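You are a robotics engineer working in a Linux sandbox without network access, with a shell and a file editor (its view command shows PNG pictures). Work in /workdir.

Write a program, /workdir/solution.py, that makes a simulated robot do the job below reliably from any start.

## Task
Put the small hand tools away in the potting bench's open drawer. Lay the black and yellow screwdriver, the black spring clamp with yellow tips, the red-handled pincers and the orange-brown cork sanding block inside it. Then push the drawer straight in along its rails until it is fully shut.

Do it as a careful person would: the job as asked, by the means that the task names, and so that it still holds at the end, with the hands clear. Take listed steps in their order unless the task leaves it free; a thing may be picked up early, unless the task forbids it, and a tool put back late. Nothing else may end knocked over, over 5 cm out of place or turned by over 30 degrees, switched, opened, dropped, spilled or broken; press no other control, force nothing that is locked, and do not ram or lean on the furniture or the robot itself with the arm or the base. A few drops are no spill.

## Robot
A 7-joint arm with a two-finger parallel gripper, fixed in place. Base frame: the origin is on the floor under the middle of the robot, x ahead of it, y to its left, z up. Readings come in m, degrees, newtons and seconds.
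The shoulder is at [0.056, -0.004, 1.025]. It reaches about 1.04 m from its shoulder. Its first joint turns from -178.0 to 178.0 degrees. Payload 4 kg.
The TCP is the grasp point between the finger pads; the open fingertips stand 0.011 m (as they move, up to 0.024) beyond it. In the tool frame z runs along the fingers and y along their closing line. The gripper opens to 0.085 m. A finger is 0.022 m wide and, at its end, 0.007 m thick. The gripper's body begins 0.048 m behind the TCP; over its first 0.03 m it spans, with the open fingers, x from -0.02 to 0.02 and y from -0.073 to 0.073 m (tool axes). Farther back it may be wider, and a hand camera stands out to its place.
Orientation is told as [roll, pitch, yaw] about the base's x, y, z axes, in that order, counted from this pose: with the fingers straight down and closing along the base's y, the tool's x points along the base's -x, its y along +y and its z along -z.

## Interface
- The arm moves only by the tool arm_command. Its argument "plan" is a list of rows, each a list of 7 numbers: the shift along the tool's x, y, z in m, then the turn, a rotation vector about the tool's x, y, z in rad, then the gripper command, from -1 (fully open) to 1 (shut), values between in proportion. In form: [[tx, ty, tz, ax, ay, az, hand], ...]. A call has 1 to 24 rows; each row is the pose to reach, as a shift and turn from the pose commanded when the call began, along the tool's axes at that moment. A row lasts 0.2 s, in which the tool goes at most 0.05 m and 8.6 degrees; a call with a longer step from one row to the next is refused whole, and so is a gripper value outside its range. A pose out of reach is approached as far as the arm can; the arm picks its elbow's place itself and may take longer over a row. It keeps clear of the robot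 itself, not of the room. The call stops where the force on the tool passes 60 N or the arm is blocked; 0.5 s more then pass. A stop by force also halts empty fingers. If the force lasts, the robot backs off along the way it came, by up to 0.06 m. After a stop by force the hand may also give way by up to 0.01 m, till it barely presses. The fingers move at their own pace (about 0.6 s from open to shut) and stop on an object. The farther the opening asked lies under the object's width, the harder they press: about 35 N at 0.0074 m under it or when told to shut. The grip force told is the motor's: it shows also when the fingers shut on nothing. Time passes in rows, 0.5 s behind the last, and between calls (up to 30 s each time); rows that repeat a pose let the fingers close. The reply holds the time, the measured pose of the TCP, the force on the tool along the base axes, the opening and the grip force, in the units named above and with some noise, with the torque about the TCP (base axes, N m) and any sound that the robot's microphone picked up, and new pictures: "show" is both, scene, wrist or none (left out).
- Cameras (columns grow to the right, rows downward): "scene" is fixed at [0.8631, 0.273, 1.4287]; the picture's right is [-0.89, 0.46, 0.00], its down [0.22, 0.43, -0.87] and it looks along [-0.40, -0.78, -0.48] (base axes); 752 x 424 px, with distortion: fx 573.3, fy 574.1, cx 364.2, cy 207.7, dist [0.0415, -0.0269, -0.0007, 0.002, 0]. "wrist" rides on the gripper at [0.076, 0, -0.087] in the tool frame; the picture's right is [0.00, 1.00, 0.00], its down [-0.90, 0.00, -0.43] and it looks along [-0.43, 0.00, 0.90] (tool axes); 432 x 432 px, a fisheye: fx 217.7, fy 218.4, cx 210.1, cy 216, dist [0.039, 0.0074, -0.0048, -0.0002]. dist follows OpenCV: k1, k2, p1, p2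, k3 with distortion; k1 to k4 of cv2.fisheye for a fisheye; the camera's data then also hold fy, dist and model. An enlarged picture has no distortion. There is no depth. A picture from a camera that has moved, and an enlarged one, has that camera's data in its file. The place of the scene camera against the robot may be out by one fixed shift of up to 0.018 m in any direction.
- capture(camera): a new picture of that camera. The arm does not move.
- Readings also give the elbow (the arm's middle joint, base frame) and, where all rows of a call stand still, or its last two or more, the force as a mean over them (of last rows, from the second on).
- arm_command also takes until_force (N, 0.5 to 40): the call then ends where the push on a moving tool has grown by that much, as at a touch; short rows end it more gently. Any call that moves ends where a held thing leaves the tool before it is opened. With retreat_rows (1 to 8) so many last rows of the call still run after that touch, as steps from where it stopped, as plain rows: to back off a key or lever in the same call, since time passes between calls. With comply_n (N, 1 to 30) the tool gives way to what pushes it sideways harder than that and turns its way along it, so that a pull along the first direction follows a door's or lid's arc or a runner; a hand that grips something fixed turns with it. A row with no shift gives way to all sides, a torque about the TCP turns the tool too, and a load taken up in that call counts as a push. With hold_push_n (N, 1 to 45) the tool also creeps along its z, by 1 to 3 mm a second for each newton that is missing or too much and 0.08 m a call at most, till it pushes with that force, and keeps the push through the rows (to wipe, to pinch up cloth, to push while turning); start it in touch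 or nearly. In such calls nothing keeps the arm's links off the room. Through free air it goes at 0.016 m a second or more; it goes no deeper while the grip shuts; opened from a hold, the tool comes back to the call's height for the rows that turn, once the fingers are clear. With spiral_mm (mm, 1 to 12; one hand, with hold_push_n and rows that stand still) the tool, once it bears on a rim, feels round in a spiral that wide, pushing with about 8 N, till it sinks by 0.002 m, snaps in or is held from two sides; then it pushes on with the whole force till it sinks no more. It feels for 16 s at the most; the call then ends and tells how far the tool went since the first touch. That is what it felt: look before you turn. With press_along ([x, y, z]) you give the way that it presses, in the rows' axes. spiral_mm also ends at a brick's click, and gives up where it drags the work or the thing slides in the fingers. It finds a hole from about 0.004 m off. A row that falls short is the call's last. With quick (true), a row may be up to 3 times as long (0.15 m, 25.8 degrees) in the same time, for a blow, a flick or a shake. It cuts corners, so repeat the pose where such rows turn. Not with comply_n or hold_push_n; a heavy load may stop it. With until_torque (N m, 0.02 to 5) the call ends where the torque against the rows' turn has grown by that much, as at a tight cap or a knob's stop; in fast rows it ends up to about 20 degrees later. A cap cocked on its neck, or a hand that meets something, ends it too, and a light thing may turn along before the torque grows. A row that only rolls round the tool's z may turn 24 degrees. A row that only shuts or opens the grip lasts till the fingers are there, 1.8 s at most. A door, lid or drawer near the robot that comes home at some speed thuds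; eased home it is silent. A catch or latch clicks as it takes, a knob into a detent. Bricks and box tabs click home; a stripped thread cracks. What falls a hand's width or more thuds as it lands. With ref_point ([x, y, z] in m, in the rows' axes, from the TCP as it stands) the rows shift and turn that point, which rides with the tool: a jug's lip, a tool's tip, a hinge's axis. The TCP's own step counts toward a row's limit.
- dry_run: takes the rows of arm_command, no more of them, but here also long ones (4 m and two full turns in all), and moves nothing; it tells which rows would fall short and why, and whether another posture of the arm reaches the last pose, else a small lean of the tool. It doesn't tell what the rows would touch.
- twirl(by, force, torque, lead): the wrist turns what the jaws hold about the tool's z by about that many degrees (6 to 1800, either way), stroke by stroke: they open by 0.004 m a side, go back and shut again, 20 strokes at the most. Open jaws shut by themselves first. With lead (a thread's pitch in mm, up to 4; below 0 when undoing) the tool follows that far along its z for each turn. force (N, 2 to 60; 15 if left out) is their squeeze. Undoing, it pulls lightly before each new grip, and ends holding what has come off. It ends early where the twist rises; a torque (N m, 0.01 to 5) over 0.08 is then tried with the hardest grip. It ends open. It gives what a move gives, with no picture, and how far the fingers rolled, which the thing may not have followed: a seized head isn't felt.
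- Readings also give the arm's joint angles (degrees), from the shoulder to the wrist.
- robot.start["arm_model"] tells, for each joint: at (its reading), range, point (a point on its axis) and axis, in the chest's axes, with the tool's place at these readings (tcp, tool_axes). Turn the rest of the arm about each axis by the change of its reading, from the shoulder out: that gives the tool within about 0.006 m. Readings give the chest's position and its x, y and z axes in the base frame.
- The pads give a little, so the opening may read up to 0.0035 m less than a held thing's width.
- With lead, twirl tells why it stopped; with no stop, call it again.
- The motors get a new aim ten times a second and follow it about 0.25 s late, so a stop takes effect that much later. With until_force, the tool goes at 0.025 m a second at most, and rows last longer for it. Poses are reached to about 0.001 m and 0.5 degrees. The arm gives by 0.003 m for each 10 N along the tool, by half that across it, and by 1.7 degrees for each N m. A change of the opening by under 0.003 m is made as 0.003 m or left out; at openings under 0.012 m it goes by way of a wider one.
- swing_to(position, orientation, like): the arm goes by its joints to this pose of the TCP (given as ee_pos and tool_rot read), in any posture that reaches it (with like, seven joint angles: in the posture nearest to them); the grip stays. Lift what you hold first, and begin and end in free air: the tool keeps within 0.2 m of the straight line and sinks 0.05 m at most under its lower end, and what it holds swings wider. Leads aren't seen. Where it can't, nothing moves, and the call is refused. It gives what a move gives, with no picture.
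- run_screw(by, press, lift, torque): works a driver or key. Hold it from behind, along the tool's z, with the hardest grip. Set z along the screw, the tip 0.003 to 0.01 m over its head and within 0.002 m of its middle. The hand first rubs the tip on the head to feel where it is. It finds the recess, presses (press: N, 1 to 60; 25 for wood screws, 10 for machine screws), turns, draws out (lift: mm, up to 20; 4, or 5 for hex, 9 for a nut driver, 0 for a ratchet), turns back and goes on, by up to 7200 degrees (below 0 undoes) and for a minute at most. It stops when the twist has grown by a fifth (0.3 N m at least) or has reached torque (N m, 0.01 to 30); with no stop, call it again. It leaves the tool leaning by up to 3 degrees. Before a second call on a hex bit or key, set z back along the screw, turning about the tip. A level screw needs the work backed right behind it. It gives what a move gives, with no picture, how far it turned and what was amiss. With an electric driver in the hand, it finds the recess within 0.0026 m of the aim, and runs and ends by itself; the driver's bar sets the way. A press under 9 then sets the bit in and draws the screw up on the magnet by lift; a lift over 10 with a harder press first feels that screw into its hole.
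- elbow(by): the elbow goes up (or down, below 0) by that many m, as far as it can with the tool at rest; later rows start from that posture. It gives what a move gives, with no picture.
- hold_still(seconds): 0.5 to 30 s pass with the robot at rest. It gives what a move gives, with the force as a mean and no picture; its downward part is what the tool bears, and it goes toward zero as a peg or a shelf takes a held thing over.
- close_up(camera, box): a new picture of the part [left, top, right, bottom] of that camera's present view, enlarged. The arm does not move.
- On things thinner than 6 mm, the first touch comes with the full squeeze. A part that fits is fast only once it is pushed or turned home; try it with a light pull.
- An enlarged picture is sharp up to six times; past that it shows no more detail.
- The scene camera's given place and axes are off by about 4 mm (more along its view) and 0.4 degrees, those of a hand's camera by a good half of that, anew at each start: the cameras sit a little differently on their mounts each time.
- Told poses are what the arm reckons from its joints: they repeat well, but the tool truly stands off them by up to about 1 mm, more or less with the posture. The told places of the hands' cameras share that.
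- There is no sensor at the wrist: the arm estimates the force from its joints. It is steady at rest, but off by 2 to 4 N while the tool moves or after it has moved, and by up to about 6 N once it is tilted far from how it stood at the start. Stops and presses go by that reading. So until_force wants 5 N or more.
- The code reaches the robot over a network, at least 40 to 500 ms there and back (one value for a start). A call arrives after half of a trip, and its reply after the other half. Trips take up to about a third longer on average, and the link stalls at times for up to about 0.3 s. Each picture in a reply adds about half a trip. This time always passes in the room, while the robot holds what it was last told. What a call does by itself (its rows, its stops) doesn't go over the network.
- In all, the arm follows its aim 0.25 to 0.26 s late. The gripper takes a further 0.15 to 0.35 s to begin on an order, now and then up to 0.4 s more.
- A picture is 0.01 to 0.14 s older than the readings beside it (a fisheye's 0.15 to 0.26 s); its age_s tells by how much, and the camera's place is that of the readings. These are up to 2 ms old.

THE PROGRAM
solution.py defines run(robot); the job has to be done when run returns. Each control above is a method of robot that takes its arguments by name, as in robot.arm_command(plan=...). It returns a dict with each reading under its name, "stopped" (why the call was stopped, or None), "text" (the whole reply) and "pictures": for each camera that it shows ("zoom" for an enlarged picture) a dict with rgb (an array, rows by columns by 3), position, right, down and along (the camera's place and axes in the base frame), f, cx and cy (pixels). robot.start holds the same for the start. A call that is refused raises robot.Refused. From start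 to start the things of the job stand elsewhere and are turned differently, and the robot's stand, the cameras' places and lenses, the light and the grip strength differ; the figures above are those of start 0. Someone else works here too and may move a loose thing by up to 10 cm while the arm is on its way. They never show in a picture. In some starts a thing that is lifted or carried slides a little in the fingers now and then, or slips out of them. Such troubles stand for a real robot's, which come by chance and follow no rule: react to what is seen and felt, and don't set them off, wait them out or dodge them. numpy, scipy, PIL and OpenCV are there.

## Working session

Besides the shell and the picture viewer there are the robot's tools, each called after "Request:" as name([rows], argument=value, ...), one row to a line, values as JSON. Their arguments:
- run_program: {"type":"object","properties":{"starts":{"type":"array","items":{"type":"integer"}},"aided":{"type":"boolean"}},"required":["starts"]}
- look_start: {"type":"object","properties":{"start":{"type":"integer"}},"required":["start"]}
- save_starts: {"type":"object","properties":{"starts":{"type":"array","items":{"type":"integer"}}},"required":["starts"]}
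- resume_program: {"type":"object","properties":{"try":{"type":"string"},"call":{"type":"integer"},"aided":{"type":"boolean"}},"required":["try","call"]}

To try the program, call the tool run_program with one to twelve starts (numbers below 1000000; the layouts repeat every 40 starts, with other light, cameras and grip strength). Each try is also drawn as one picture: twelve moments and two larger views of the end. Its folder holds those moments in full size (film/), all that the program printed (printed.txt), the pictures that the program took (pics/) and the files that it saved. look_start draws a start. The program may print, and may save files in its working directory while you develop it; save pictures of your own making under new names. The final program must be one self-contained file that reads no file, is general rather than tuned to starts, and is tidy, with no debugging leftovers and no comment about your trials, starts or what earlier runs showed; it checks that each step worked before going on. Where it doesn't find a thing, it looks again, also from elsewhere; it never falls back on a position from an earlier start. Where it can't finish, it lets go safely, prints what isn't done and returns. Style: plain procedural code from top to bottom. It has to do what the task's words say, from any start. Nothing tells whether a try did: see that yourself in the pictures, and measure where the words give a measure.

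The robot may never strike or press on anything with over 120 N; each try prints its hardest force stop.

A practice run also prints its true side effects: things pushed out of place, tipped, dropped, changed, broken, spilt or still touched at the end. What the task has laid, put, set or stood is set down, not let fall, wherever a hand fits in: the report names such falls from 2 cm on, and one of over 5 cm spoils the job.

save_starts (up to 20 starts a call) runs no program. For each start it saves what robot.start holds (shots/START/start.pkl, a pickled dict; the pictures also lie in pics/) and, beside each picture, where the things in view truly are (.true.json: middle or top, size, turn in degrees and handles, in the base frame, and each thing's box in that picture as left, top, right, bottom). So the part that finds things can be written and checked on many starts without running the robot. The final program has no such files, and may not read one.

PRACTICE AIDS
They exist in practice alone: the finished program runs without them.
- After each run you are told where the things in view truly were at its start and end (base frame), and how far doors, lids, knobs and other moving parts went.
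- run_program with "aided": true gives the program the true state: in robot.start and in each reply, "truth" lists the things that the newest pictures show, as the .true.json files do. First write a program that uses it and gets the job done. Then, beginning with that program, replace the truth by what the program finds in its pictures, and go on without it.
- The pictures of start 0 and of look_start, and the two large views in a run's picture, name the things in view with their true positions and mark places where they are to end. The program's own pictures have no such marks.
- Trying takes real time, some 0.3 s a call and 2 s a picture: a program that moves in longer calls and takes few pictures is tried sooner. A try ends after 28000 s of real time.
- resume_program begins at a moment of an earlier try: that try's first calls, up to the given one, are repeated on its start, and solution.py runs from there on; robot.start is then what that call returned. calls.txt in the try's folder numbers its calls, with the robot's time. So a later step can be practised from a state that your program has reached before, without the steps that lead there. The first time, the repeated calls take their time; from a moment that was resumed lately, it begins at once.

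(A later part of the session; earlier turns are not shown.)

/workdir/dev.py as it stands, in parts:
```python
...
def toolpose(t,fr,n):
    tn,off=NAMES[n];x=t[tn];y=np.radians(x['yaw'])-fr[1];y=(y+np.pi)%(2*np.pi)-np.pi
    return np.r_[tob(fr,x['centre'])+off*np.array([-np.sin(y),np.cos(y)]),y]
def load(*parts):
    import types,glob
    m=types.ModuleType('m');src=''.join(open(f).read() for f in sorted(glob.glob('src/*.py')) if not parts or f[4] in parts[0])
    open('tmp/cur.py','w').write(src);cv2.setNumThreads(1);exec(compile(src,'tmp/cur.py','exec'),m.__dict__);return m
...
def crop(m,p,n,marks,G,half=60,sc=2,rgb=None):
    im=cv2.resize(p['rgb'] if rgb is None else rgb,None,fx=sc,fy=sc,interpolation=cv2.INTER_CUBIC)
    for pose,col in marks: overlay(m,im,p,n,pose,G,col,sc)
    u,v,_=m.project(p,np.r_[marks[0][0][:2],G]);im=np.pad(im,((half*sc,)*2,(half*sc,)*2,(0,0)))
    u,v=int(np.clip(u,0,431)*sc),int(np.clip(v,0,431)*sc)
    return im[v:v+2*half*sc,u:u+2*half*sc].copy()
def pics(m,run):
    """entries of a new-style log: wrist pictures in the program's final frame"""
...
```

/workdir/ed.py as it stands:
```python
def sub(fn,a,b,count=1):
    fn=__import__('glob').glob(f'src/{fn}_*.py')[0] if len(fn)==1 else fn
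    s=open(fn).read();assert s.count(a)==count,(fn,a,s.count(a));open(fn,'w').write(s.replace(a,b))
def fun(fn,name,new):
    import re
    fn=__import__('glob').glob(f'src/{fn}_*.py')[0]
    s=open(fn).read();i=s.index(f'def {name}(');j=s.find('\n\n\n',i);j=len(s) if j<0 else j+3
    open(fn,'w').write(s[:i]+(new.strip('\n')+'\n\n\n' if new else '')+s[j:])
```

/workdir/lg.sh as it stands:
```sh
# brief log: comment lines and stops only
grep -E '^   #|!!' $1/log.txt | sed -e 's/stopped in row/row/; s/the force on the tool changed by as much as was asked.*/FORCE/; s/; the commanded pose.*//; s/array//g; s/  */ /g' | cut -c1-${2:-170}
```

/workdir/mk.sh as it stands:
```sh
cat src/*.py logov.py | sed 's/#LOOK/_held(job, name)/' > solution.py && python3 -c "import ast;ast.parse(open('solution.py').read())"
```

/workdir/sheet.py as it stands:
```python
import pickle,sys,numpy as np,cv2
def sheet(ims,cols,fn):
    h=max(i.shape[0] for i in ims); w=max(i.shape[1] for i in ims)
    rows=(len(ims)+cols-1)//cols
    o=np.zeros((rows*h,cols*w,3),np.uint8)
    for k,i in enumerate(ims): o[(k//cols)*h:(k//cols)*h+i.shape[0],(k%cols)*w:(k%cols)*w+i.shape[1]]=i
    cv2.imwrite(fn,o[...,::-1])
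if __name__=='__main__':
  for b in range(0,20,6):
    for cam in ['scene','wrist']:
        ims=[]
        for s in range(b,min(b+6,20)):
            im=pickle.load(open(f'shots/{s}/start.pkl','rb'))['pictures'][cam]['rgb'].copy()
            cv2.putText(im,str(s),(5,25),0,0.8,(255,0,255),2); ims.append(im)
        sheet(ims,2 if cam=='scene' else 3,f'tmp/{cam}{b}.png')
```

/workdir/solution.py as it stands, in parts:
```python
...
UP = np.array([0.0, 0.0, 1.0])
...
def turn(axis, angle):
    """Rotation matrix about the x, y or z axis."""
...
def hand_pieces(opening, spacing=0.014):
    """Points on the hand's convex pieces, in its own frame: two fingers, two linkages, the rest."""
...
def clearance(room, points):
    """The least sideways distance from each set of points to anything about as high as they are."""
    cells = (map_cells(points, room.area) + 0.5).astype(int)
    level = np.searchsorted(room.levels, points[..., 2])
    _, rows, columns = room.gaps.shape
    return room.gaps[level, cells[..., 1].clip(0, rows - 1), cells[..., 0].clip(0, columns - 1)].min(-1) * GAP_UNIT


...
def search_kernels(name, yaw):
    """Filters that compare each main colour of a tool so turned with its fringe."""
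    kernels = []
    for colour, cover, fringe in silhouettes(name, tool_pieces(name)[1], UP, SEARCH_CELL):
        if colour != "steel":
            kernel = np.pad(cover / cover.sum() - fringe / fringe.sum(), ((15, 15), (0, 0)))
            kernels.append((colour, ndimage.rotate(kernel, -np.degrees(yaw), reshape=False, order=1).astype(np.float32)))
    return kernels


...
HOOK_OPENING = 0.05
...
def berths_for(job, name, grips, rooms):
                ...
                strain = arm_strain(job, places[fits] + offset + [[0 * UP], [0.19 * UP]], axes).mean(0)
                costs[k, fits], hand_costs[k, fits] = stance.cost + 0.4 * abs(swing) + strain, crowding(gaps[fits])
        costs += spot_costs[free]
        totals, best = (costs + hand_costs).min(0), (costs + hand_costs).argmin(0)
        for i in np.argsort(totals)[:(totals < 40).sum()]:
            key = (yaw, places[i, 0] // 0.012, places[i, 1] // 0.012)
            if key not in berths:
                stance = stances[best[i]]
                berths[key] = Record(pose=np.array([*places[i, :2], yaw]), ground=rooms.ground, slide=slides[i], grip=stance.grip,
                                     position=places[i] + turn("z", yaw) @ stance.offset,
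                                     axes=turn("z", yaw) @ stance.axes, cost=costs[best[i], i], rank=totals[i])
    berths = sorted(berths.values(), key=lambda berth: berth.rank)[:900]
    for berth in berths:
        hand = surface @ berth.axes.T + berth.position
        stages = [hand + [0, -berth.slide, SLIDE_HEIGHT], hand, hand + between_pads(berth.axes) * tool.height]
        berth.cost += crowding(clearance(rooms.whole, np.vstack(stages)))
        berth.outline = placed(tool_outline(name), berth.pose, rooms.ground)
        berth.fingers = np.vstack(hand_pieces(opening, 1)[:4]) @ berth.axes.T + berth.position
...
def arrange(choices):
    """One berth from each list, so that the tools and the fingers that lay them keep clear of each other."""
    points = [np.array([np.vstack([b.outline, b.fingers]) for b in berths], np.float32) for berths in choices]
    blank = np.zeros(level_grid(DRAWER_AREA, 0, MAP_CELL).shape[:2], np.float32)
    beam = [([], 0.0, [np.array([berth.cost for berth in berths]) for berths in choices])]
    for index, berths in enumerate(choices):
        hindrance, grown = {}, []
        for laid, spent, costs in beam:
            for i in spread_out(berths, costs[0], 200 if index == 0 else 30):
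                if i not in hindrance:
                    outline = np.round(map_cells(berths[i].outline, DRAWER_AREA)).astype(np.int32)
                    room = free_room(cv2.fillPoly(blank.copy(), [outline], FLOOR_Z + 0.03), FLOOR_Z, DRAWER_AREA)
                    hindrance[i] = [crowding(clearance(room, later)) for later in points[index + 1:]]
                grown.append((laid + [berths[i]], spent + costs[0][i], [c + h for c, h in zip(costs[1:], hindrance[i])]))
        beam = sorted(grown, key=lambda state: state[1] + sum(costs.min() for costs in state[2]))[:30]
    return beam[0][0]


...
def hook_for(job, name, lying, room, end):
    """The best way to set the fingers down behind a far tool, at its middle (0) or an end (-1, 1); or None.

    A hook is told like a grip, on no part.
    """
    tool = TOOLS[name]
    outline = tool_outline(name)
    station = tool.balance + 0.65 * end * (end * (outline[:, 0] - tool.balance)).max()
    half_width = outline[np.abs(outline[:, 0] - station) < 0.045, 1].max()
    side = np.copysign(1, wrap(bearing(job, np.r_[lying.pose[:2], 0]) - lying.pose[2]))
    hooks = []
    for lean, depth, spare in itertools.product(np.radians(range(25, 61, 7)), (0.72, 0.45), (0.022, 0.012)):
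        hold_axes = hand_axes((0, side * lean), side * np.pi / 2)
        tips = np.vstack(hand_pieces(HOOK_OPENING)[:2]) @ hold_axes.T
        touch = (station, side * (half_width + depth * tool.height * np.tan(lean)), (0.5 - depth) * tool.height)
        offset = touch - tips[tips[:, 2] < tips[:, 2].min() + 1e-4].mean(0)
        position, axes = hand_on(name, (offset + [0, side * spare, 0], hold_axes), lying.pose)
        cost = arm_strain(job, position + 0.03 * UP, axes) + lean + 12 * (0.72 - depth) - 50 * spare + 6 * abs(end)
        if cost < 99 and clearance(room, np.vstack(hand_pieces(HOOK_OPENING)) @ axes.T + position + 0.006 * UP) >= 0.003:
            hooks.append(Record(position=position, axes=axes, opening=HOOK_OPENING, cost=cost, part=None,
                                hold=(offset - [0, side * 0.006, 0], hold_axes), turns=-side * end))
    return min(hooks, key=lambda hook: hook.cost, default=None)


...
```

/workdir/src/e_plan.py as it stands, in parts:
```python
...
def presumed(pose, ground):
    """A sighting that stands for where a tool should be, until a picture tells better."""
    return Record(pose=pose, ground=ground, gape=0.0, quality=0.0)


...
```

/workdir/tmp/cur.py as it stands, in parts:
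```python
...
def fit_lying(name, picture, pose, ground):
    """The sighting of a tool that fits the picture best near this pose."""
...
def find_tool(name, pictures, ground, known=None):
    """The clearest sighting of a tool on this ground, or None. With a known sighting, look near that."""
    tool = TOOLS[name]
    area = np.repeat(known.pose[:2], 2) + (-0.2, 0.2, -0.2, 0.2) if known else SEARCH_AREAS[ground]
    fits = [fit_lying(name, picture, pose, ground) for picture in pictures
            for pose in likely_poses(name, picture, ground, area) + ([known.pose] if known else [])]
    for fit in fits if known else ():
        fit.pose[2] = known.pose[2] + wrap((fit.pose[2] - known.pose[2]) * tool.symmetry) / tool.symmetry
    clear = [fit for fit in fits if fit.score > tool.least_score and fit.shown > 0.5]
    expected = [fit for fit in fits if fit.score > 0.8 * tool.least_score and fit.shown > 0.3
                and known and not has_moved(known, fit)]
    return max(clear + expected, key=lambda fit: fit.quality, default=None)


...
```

View /workdir/tmp/o.png

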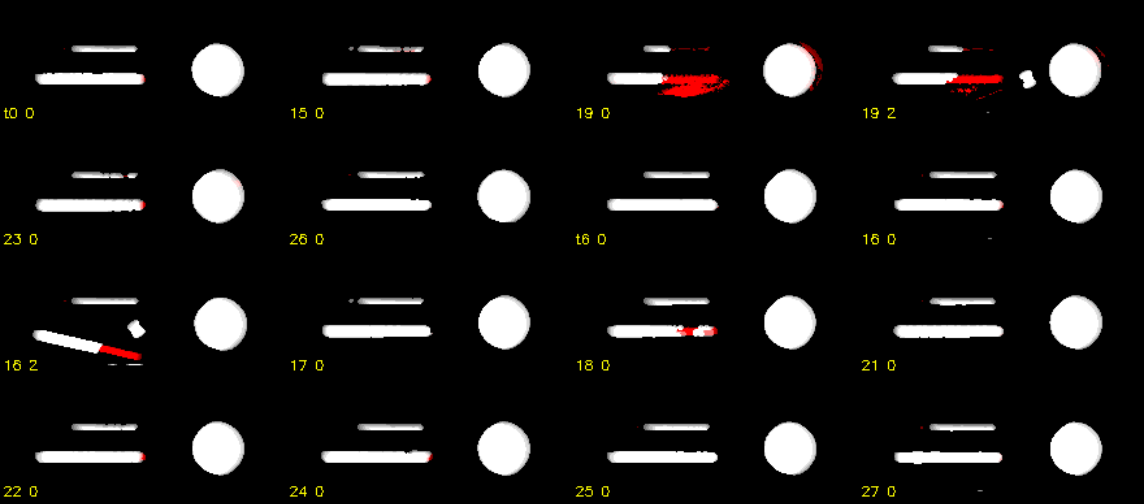

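```bash
cd /workdir && sh lg.sh runs/022_start21 150 | head -40; cat src/b_shapes.py | sed -n 1,190p
```

```text
 # fit_bench [-15.6 14.9 -2.9] 0.49
 # refine_frame True err [-4.6 -0.4 0.1] cam [-1.082 -0.072 -1.857]
 # fit_bench [ 0.9 1.1 -0.2] 0.49
 # refine_frame True err [-3.2 -0.3 -0. ] cam [-0.383 -0.339 -1.85 ]
 # survey [scre [-25.8 182.6 277.8] T 0.84/1.00 err[-0.2 -3. -1.2]] [spri [ 54.6 139.5 245.3] T 0.71/1.00 err[ 0.1 -0.6 -0.7]] [pinc [336.1 87.6 241.6
 # choose_berth screwdriver (([ 36., 6., 150.]), 'g0.727 slide 0.063 cost 9.6 grip 6.6', ([180.013, 30.002, -91. , -20.001, 22. ]), ([42., 9.]))
 # follow_tools [scre [-23.5 184.8 278.8] T 0.85/0.91 err[-2. -0.3 -0.3]]
 # follow_tools [scre [-40.9 304.1 98.9] T 0.71/0.87 err[-122.6 1.3 179.9]]
 # pick_up screwdriver False
 # choose_berth screwdriver (([168., -12., 10.]), 'g0.727 slide 0.027 cost 9.6 grip 7.5', ([ 0. , 20.001, -91. , 10.001, 22. ]), ([17., 24.]))
 # follow_tools [scre [-23.3 183.9 -81. ] T 0.85/0.98 err[-1.1 -0.2 -0. ]]
 # pick_up screwdriver False
 # choose_berth screwdriver (([ 36., 6., 150.]), 'g0.727 slide 0.063 cost 11.2 grip 8.3', ([180.013, 30.002, -91. , -20.001, 22. ]), ([42., 9.]))
 # follow_tools [scre [-23. 184.9 -80.8] T 0.85/0.91 err[-2.1 0.2 0.2]]
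 # follow_tools [scre [-41. 304.1 98.9] T 0.71/0.88 err[-122.7 1.1 179.9]]
 # pick_up screwdriver False
 # choose_berth screwdriver (([ 6., -156., -170.]), 'g0.727 slide 0.000 cost 9.4 grip 8.1', ([ 0. , 30.002, -78. , 10.001, 12. ]), ([-28., -14.]))
 # follow_tools [scre [-23.4 183.7 278.8] T 0.88/0.94 err[-0.9 -0.4 -0.2]]
 # pick_up screwdriver False
 # choose_berth screwdriver (([ 6., -159., -170.]), 'g0.727 slide 0.000 cost 12.0 grip 9.6', ([180.013, 20.001, -64. , 0. , 12. ]), ([ 24., -19.]))
 # follow_tools [scre [-24.7 184.7 278.4] T 0.85/0.97 err[-2.1 -1.5 -0.6]]
 # pick_up screwdriver False
 # choose_berth spring clamp (([-132., -15., -80.]), 'g0.727 slide 0.072 cost 10.7 grip 5.8', ([180.013, 30.002, 15. , -4. , 12. ]), ([-9., 29.]))
 # follow_tools [spri [ 53.8 140.1 245.9] T 0.65/1.00 err[-0.3 -1.5 -0.2]]
 # follow_tools [spri [ 54.4 140.4 245.9] T 0.63/0.97 err[-0.7 -1.1 -0.1]]
 # pick_up spring clamp True
 # held spring clamp [20. 22. 27.] tilt 1
 # held spring clamp [21. 22. 26.] tilt 1
 # held spring clamp [21. 22. 27.] tilt 1
40 230.3 straight<lay_down:spring clamp<stow:spring clamp [-125.1 -45.2 756.7] F [-0.8, 0.9, 4.0] w 0.0562 30.9 [ 49 44 -6 121 4 -15 -2] !! row 16: FO
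 # lay_down spring clamp True
 # follow_tools [spri [-133.4 -16.5 -80.2] D 0.54/0.99 err[ 0.6 -2.7 -0.2]]
 # follow_tools [pinc [336.5 88.5 241.2] T 0.83/1.00 err[1.6 0.3 0.2]]
 # follow_tools [pinc [336.1 87.4 241.2] T 0.81/0.86 err[2.7 0.4 0.2]]
 # follow_tools [pinc [163.7 71.6 181.3] T 0.87/1.00 err[ 1.4 0.3 -0.8]]
 # drag_nearer pincers [180.013 6. 58. 0. 22. ] cost 3.1 want [167. 70.2 181.6] got [163.7 71.6 181.3]
 # choose_berth pincers (([ 57., -96., -130.]), 'g0.727 slide 0.000 cost 4.6 grip 0.1', ([ 0., 0., -10., 0., 22.]), ([ 7., -6.]))
 # follow_tools [pinc [163.9 69.2 181.1] T 0.82/1.00 err[ 1.3 2.8 -0.9]]
 # follow_tools [pinc [163.3 69.7 181.1] T 0.74/0.85 err[ 2. 2.2 -0.9]]
 # pick_up pincers True
# ---------------------------------------------------------------- shapes of the hand and the tools

def tip_reach(opening):
    """How far the fingertips stand beyond the TCP; they swing on links of 57 mm."""
    return 0.0245 - 0.057 + np.sqrt(0.057 ** 2 - (opening / 2 - 0.0055) ** 2)


@functools.cache
def hand_pieces(opening, spacing=0.014):
    """Points on the hand's convex pieces, in its own frame: two fingers, two linkages, the rest."""
    y, z = opening / 2, tip_reach(opening)
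    knuckle = (0.062 + 0.11 * opening, -0.064 - 0.33 * opening)
    finger = [(y, z - 0.04), (y, z), (y + 0.007, z), (y + 0.012, z - 0.008), (y + 0.013, z - 0.04)]
    linkage = [(0.005, -0.085), (y + 0.003, z - 0.042), (y + 0.031, z - 0.044), knuckle, (0.04, -0.1)]
    palm = [(0.043, -0.085), (0.028, -0.05), (-0.028, -0.05), (-0.043, -0.085)]
    box = [(-0.03, -0.085), (-0.056, -0.085), (-0.056, -0.124)]
    camera = [(0.066, -0.097), (0.088, -0.085), (0.099, -0.107)]
    housing = [(0.035, -0.14), (0.079, -0.14), (0.079, -0.168)]
    pieces = []
    for outline, half, side in [(finger, 0.011, 1), (finger, 0.011, -1), (linkage, 0.016, 1),
                                (linkage, 0.016, -1), (palm, 0.02, 1)]:
        rim = along_line(outline, spacing) * [side, 1]
        pieces.append(np.vstack([np.insert(rim, 0, x, 1) for x in (-half, half)]))
    for outline, half in [(box, 0.018), (camera, 0.016), (housing, 0.046)]:
        rim = along_line(outline, spacing)
        pieces.append(np.vstack([np.insert(rim, 1, y, 1) for y in along_line([[-half], [half]], 1.5 * spacing)]))
    for back in along_line([[0.1], [0.14], [0.33]], 2 * spacing)[:, 0]:
        radius = np.interp(back, (0.2, 0.3), (0.039, 0.06))
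        pieces.append(np.array([turn("z", a) @ [radius, 0, -back] for a in np.arange(10) * np.pi / 5]))
    return pieces


def hand_mask(picture, position, axes, opening):
    """The pixels of a wrist picture that the hand itself covers."""
    mask = np.zeros(picture["rgb"].shape[:2], np.uint8)
    for piece in hand_pieces(opening)[:5]:
        column, row, _ = project(picture, piece @ axes.T + position)
        fill_hull(mask, np.clip(np.c_[column, row], -3000, 3000), 1)
    margin = int(0.025 * picture["f"])
    return cv2.dilate(mask, np.ones((2 * margin + 1, 2 * margin + 1), np.uint8))


@functools.cache
def tool_pieces(name):
    """The colours and corners of a tool's convex pieces, about its middle."""
    colours, corners = [], []
    for colour, half_width, half_height, line in TOOLS[name].strokes:
        bevel = 1.0 if colour == "cork" else 0.45
        section = [(a * w * half_width, b * h * half_height)
                   for w, h in ((1, bevel), (bevel, 1)) for a in (-1, 1) for b in (-1, 1)]
        for side in (1, -1) if any(y for _, y in line) else (1,):
            ends = np.array([(x, side * y, 0) for x, y in line])
            for a, b in zip(ends, ends[1:]):
                across = np.cross(UP, b - a) / np.linalg.norm(b - a)
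                colours.append(colour)
                corners.append([end + across * w + UP * h for end in (a, b) for w, h in section])
    return colours, np.array(corners)


def gaping(name, gape):
    """The corners of a tool whose halves are spread about its hinge by this angle."""
    corners = tool_pieces(name)[1]
    sides = np.sign(corners[..., 1].mean(1, keepdims=True).round(4))
    return corners + (sides * np.abs((corners[..., 0] - TOOLS[name].hinge) * gape / 2))[..., None] * (0, 1, 0)


@functools.cache
def tool_outline(name):
    """Points round a tool's footprint, in order, at the height of its middle."""
    image = np.zeros((200, 320), np.uint8)
    for corners in tool_pieces(name)[1]:
        fill_hull(image, corners[:, :2] * 1000 + (160, 100), 1)
    image = np.maximum.accumulate(image, 0) & np.maximum.accumulate(image[::-1], 0)[::-1]
    contour = max(cv2.findContours(image, cv2.RETR_EXTERNAL, cv2.CHAIN_APPROX_NONE)[0], key=len)
    corners = (cv2.approxPolyDP(contour, 1.2, True)[:, 0] - (160, 100)) / 1000
    return np.insert(along_line([*corners, corners[0]], 0.009), 2, 0, 1)


@functools.cache
def tool_footprint(name):
    """Points on a tool's outline and on its centre line."""
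    outline = tool_outline(name)
    return np.vstack([outline, along_line([(outline[:, 0].min(), 0, 0), (outline[:, 0].max(), 0, 0)], 0.02)])


# ---------------------------------------------------------------- free room

def map_cells(points, area=MAP_AREA):
    return (np.asarray(points)[..., :2] - (area[0], area[2])) / MAP_CELL


def box_heights(boxes):
    """A height map of the boxes."""
    heights = np.zeros(level_grid(MAP_AREA, 0, MAP_CELL).shape[:2], np.float32)
    for x0, x1, y0, y1, top in sorted(boxes, key=lambda box: box[4]):
        fill_hull(heights, map_cells(list(itertools.product((x0, x1), (y0, y1)))), top)
    return heights


def with_tools(heights, sightings):
    """The height map with the tools drawn in where they were seen."""
    for name, lying in sightings.items():
        layer = np.zeros_like(heights)
        outline = map_cells(placed(tool_outline(name), lying.pose))
        cv2.fillPoly(layer, [np.round(outline).astype(np.int32)], lying.ground + TOOLS[name].height)
        heights = np.maximum(heights, layer)
    return heights


def free_room(heights, ground, area=MAP_AREA):
    """For each level of a height map above the ground, the distances to what stands that high."""
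    heights = np.where(heights > ground + 0.001, np.ceil(heights / 0.004) * 0.004, 0)
    levels = np.unique(heights[heights > 0])
    gaps = np.full((len(levels) + 1, *heights.shape), 255, np.uint8)
    for gap, level in zip(gaps, levels):
        cells = cv2.distanceTransform((heights < level).astype(np.uint8), cv2.DIST_L2, 5)
        gap[:] = np.minimum(cells * (MAP_CELL / GAP_UNIT), 255)
    return Record(levels=levels + 0.006, gaps=gaps, area=area)


def clearance(room, points):
    """The least sideways distance from each set of points to anything about as high as they are."""
    cells = (map_cells(points, room.area) + 0.5).astype(int)
    level = np.searchsorted(room.levels, points[..., 2])
    _, rows, columns = room.gaps.shape
    return room.gaps[level, cells[..., 1].clip(0, rows - 1), cells[..., 0].clip(0, columns - 1)].min(-1) * GAP_UNIT


def clearance_over(room, points, spots):
    """The clearance of one set of points, shifted to each spot of a level grid of map cells."""
    points = points + spots[0, 0]
    cells = (map_cells(points, room.area) + 0.5).astype(int)
    level = np.searchsorted(room.levels, points[:, 2])
    windows = np.lib.stride_tricks.sliding_window_view(room.gaps, spots.shape[:2], (1, 2))
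    on_map = (cells >= 0).all(1)
    return windows[level[on_map], cells[on_map, 1], cells[on_map, 0]].min(0) * np.float32(GAP_UNIT)


def crowding(gap):
    """The cost of coming as near to something as gap."""
    return (np.maximum(0.018 - gap, 0) / 0.006) ** 2 + 100 * (gap < 0.003)


# ---------------------------------------------------------------- the arm's reach

def hand_axes(lean, spin):
    """The hand's axes with the fingers tipped from the vertical toward lean, its camera toward spin."""
    return Rotation.from_rotvec([lean[1], -lean[0], 0]).as_matrix() @ turn("z", spin) @ turn("x", np.pi)


def lean_and_spin(axes):
    sideways = np.hypot(*axes[:2, 2]) + 1e-9
    lean = axes[:2, 2] / sideways * np.arctan2(sideways, -axes[2, 2])
    upright = hand_axes(lean, 0).T @ axes
    return lean, -np.arctan2(upright[1, 0], upright[0, 0])


def bearing(job, position):
    offset = position - job.shoulder
    return np.arctan2(offset[..., 1], offset[..., 0])


def twist(job, position, axes):
    """How far the hand's camera is turned from facing away from the shoulder."""
    return wrap(lean_and_spin(axes)[1] - bearing(job, position))


def arm_strain(job, position, axes):
    """The cost of holding the hand so with the elbow up; infinite beyond the joints' ends."""
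    wrist = position - HAND_LENGTH * axes[:, 2] - job.shoulder
    stretch = np.linalg.norm(wrist, axis=-1)
    fold = np.arccos(np.clip((stretch ** 2 + FOREARM ** 2 - UPPER_ARM ** 2) / (2 * stretch * FOREARM), -1, 1))
    slope = np.arcsin(wrist[..., 2] / stretch) - fold
    outward = wrist[..., :2] @ axes[:2, 2] / np.linalg.norm(wrist[..., :2], axis=-1)
    bend_deg = np.degrees(np.arccos(np.clip(np.cos(slope) * outward + np.sin(slope) * axes[2, 2], -1, 1)))
    twist_deg = np.degrees(np.abs(twist(job, position, axes)))
    cost = (2 * ramp(stretch, 0.69, MAX_STRETCH) ** 2 + 2 * ramp(stretch, 0.36, 0.29) ** 2
            + 2 * ramp(bend_deg, 85, 110) ** 2 + 2 * ramp(twist_deg, 100, 170) ** 2)
    possible = (stretch > 0.29) & (stretch < MAX_STRETCH) & (bend_deg < 110) & (twist_deg < 170)
    return np.where(possible, cost, np.inf)


def drawn_in(job, position, axes):
    """The position, drawn level toward the shoulder as far as the arm's length demands."""
    wrist = position - HAND_LENGTH * axes[:, 2] - job.shoulder
    radius = np.hypot(wrist[0], wrist[1])
    allowed = np.sqrt(max(MAX_STRETCH ** 2 - wrist[2] ** 2, 0.01)) - 1e-6
    return position - wrist * [1, 1, 0] * max(0.0, 1 - allowed / radius)
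```

```bash
cd /workdir && cat > tmp/f2.py <<'E'
from dev import *
m=load()
for d in pics(m,'022_start21'):
    if any(w=='reach_round:screwdriver' for w in d.who):
        p=d.get();t=toolpose(d.e['truth'],d.fr,'screwdriver')
        f=m.fit_lying('screwdriver',p,t,m.TOP_Z)
        g=m.find_tool('screwdriver',[p],m.TOP_Z,m.presumed(t,m.TOP_Z))
        print(d.n,'true: %.2f %.2f %.2f'%(f.score,f.shown,f.quality),'best %.2f %.2f %.2f'%(g.score,g.shown,g.quality),(g.pose-t).round(3))
        if abs(g.pose-t)[2]>1: im=crop(m,p,'screwdriver',[(t,(0,255,0)),(g.pose,(255,0,0))],m.TOP_Z,half=200,sc=2)
cv2.imwrite('tmp/o.png',im[...,::-1])
E
python3 - < tmp/f2.py
```

```text
12 true: 0.85 0.91 1.58 best 0.85 0.91 1.58 [-0.002  0.002 -0.009]
14 true: 0.82 0.71 1.43 best 0.71 0.88 1.43 [-0.017  0.122  3.119]
17 true: 0.85 0.98 1.63 best 0.85 0.98 1.63 [-0.     0.002  0.008]
19 true: 0.85 0.91 1.58 best 0.85 0.91 1.58 [-0.     0.002  0.003]
21 true: 0.81 0.71 1.42 best 0.70 0.88 1.43 [-0.018  0.122  3.139]
24 true: 0.87 0.94 1.63 best 0.87 0.94 1.63 [-0.001  0.     0.001]
26 true: 0.85 0.97 1.62 best 0.85 0.97 1.62 [-0.001  0.001 -0.009]
113 true: 0.85 0.86 1.59 best 0.86 0.87 1.60 [-0.001  0.001 -0.002]
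115 true: 0.84 0.68 1.48 best 0.84 0.69 1.48 [-0.001  0.002 -0.016]
```

View /workdir/tmp/o.png

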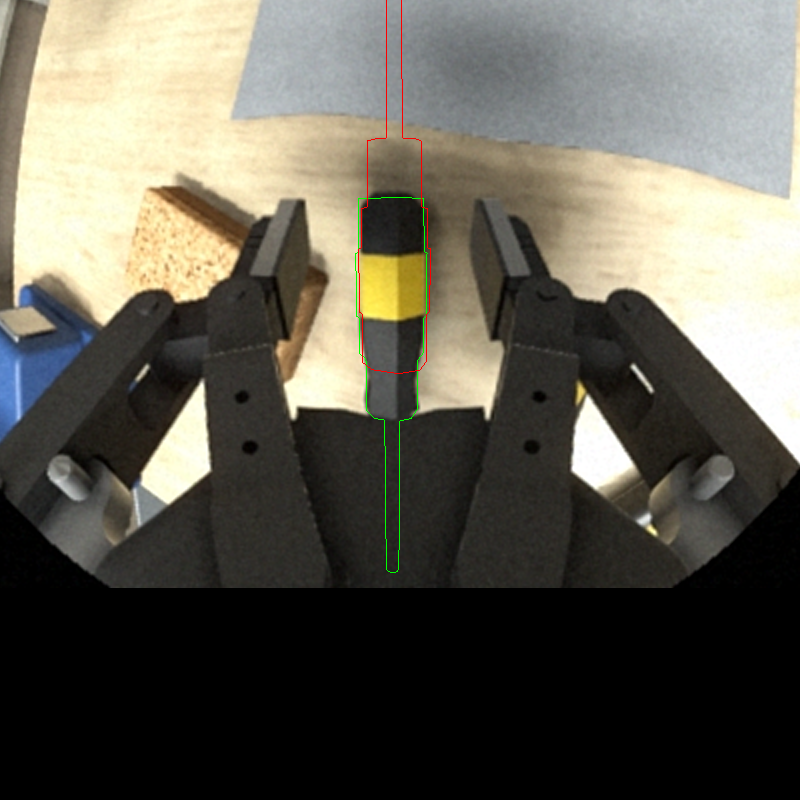

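```bash
cd /workdir && cat > tmp/e2.py <<'E'
from ed import *
sub('d','''    return max(clear + expected, key=lambda fit: fit.quality, default=None)''',
'''    ranked = [(fit.quality, fit) for fit in clear] + [(fit.quality + 0.12, fit) for fit in expected]
    return max(ranked, key=lambda entry: entry[0])[1] if ranked else None''')
sub('d','''With a known sighting, look near that."""''','''With a known sighting, look near that and favour it."""''')
E
python3 - < tmp/e2.py; python3 - < tmp/f2.py 2>&1 | head -9; cat src/c_bench.py; awk 'length>120{print FILENAME":"FNR": "length}' src/*.py; python3 -m pyflakes --version
```

```text
12 true: 0.85 0.91 1.58 best 0.85 0.91 1.58 [-0.002  0.002 -0.009]
14 true: 0.82 0.71 1.43 best 0.82 0.71 1.43 [ 0.     0.002 -0.012]
17 true: 0.85 0.98 1.63 best 0.85 0.98 1.63 [-0.     0.002  0.008]
19 true: 0.85 0.91 1.58 best 0.85 0.91 1.58 [-0.     0.002  0.003]
21 true: 0.81 0.71 1.42 best 0.81 0.71 1.42 [0.001 0.002 0.008]
24 true: 0.87 0.94 1.63 best 0.87 0.94 1.63 [-0.001  0.     0.001]
26 true: 0.85 0.97 1.62 best 0.85 0.97 1.62 [-0.001  0.001 -0.009]
113 true: 0.85 0.86 1.59 best 0.86 0.87 1.60 [-0.001  0.001 -0.002]
115 true: 0.84 0.68 1.48 best 0.84 0.69 1.48 [-0.001  0.002 -0.016]
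# ---------------------------------------------------------------- finding the bench

def guess_bench(pictures):
    """The likeliest bench frame: a grey drawer before a wooden top, with a blue vice at its left."""
    cell, reach = 0.015, 1.5
    patches = [("wood", TOP_Z, [((-0.2, 0.6, 0.03, 0.25), 1.0), ((-0.25, 0.25, -0.2, 0.0), -1.0)]),
               ("grey", RIM_Z, [((-0.3, 0.3, -0.22, -0.03), 0.7)]),
               ("blue", 0.94, [((-0.35, -0.23, -0.02, 0.14), 1.5)])]
    layers = []
    for colour, z, _ in patches:
        total, count = 0, 0
        for picture in pictures:
            rgb, seen = sample(picture, level_grid((-reach, reach, -reach, reach), z, cell))
            warmth = (rgb[..., 0] - rgb[..., 2]) / (rgb.max(2) + 20)
            share = {"wood": ramp(rgb[..., 0], 190, 230) * ramp(rgb[..., 1], 150, 190),
                     "grey": ramp(np.abs(warmth + 0.03), 0.12, 0.05) * ramp(rgb[..., 0], 215, 190),
                     "blue": ramp(warmth, -0.2, -0.35)}[colour]
            total, count = total + share * seen, count + seen
        layers.append((total / np.maximum(count, 1)).astype(np.float32))
    half = 45
    guesses = []
    for yaw in np.radians(np.arange(-180, 180, 3)):
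        score = 0
        for layer, (_, _, areas) in zip(layers, patches):
            kernel = np.zeros((2 * half + 1, 2 * half + 1), np.float32)
            for (x0, x1, y0, y1), weight in areas:
                corners = placed(list(itertools.product((x0, x1), (y0, y1), (0,))), (0, 0, yaw))
                fill_hull(kernel, corners[:, :2] / cell + half, weight * cell ** 2 / (x1 - x0) / (y1 - y0))
            score = score + cv2.filter2D(layer, -1, kernel, borderType=cv2.BORDER_CONSTANT)
        row, column = np.unravel_index(score.argmax(), score.shape)
        guesses.append((score.max(), np.array([column * cell - reach, row * cell - reach, yaw])))
    return max(guesses, key=lambda guess: guess[0])[1]


def edge_score(pictures, edges, blur):
    """How well these straight edges, given by their ends, show in the pictures: from 0 to 1."""
    points = np.linspace(edges[:, 0], edges[:, 1], 24, axis=1)
    offsets = np.array([-1.6, -1.0, -0.4, 0.4, 1.0, 1.6])
    total, count = 0.0, 20.0
    for picture in pictures:
        across = np.cross(points - picture["position"], points[:, -1:] - points[:, :1])
        across *= blur / np.linalg.norm(across, axis=2, keepdims=True)
        rgb, seen = sample(picture, np.vstack([points + across * offset for offset in offsets]))
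        rgb = np.log(rgb + 60).reshape(6, *points.shape)
        seen = seen.reshape(6, *points.shape[:2]).all(0)
        step = np.tanh(3 * np.tensordot([-0.2, -0.35, -0.45, 0.45, 0.35, 0.2], rgb, 1))
        total += np.abs((step * seen[..., None]).sum(1)).mean(1).sum()
        count += seen.sum()
    return total / count


def fit_bench(pictures, frame):
    """The frame nearby in which the edges of worktop, vice and drawer fit the pictures best, and its score."""
    edges = [((-0.19, EDGE_Y, TOP_Z), (0.5, EDGE_Y, TOP_Z)), ((-0.19, EDGE_Y, UNDER_Z), (0.3, EDGE_Y, UNDER_Z)),
             ((VICE[0][1], 0.04, 0.888), (VICE[0][1], 0.14, 0.888)),
             ((-0.3, FRONT_Y, FLOOR_Z), (0.3, FRONT_Y, FLOOR_Z))]
    edges += [((-0.32, y, PANEL_Z), (0.32, y, PANEL_Z)) for y in PANEL_Y]
    edges += [((x, -0.19, z), (x, -0.02, z)) for x in (-HALF_WIDTH, HALF_WIDTH) for z in (FLOOR_Z, RIM_Z)]

    def score(trial, blur):
        return edge_score(pictures, placed(edges, trial), blur)

    shifts = np.arange(-0.08, 0.081, 0.008)
    turns = np.radians(np.arange(-10, 11, 2))
    for trials, blur in [(([0], shifts, turns), 0.008), ((shifts, [0], [0]), 0.008), (([0], shifts / 2, turns / 4), 0.004)]:
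        frames = [frame + turn("z", frame[2]) @ trial for trial in itertools.product(*trials)]
        frame = max(frames, key=functools.partial(score, blur=blur))
    for blur in (0.005, 0.0025):
        frame, best = climb(functools.partial(score, blur=blur), frame, (blur, blur, 3 * blur))
    return frame, best


def camera_offset(shots):
    """How far the wrist camera sits from its told place, judged by the outlines of the open fingertips."""
    y, z = MAX_OPENING / 2, 0.008
    outline = np.array([(-0.011, y, z - 0.03), (-0.011, y, z), (0.011, y, z), (0.011, y + 0.006, z)])
    edges = np.vstack([np.stack([outline[:-1], outline[1:]], 1) * (1, side, 1) for side in (-1, 1)])

    def score(offset, blur):
        return sum(edge_score([shot.picture], (edges - offset) @ shot.axes.T + shot.position, blur) for shot in shots)

    offset = np.zeros(3)
    for blur in (0.003, 0.0012, 0.0005):
        offset, _ = climb(functools.partial(score, blur=blur), offset, (blur, blur, blur))
    return offset if np.linalg.norm(offset) < 0.016 else np.zeros(3)


src/c_bench.py:65: 124
src/d_see.py:147: 121
src/e_plan.py:122: 130
src/e_plan.py:158: 121
src/e_plan.py:199: 121
python3.13: No module named pyflakes
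```

```bash
cd /workdir && cat > tmp/e3.py <<'E'
from ed import *
sub('c','''    for trials, blur in [(([0], shifts, turns), 0.008), ((shifts, [0], [0]), 0.008), (([0], shifts / 2, turns / 4), 0.004)]:
''','''    sweeps = [(([0], shifts, turns), 0.008), ((shifts, [0], [0]), 0.008), (([0], shifts / 2, turns / 4), 0.004)]
    for trials, blur in sweeps:
''')
sub('d','''            kernel = np.pad(cover / cover.sum() - fringe / fringe.sum(), ((15, 15), (0, 0)))
            kernels.append((colour, ndimage.rotate(kernel, -np.degrees(yaw), reshape=False, order=1).astype(np.float32)))''',
'''            kernel = np.pad(cover / cover.sum() - fringe / fringe.sum(), ((15, 15), (0, 0))).astype(np.float32)
            kernels.append((colour, ndimage.rotate(kernel, -np.degrees(yaw), reshape=False, order=1)))''')
sub('e','''                berths[key] = Record(pose=np.array([*places[i, :2], yaw]), ground=rooms.ground, slide=slides[i], grip=stance.grip,
                                     position=places[i] + turn("z", yaw) @ stance.offset,''',
'''                berths[key] = Record(pose=np.array([*places[i, :2], yaw]), ground=rooms.ground, slide=slides[i],
                                     grip=stance.grip, position=places[i] + turn("z", yaw) @ stance.offset,''')
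sub('e','''                grown.append((laid + [berths[i]], spent + costs[0][i], [c + h for c, h in zip(costs[1:], hindrance[i])]))''',
'''                later_costs = [cost + extra for cost, extra in zip(costs[1:], hindrance[i])]
                grown.append((laid + [berths[i]], spent + costs[0][i], later_costs))''')
sub('e','''        if cost < 99 and clearance(room, np.vstack(hand_pieces(HOOK_OPENING)) @ axes.T + position + 0.006 * UP) >= 0.003:''',
'''        hand = np.vstack(hand_pieces(HOOK_OPENING)) @ axes.T + position
        if cost < 99 and clearance(room, hand + 0.006 * UP) >= 0.003:''')
E
python3 - < tmp/e3.py; awk 'length>120{print FILENAME":"FNR": "length}' src/*.py
cat > fin.sh <<'E'
cat src/*.py | grep -v '#LOOK' | python3 -c "import sys;sys.stdout.write(sys.stdin.read().rstrip()+'\n')" > solution.py
E
sh fin.sh; python3 - <<'E'
import ast,re,collections
s=open('solution.py').read();t=ast.parse(s)
names=collections.Counter(n.id for n in ast.walk(t) if isinstance(n,ast.Name) and isinstance(n.ctx,ast.Load))
for n in t.body:
    if isinstance(n,ast.FunctionDef):
        if not names[n.name]: print('unused fn',n.name)
        st={x.id for x in ast.walk(n) if isinstance(x,ast.Name) and isinstance(x.ctx,ast.Store)}|{a.arg for a in n.args.args}
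        ld={x.id for x in ast.walk(n) if isinstance(x,ast.Name) and isinstance(x.ctx,ast.Load)}
        if st-ld-{'_'}: print(n.name,st-ld)
    if isinstance(n,ast.Assign):
        for x in ast.walk(n):
            if isinstance(x,ast.Name) and isinstance(x.ctx,ast.Store) and not names[x.id]: print('unused',x.id)
E
sh mk.sh
```

```text
likely_poses {'score'}
unused fn run
```

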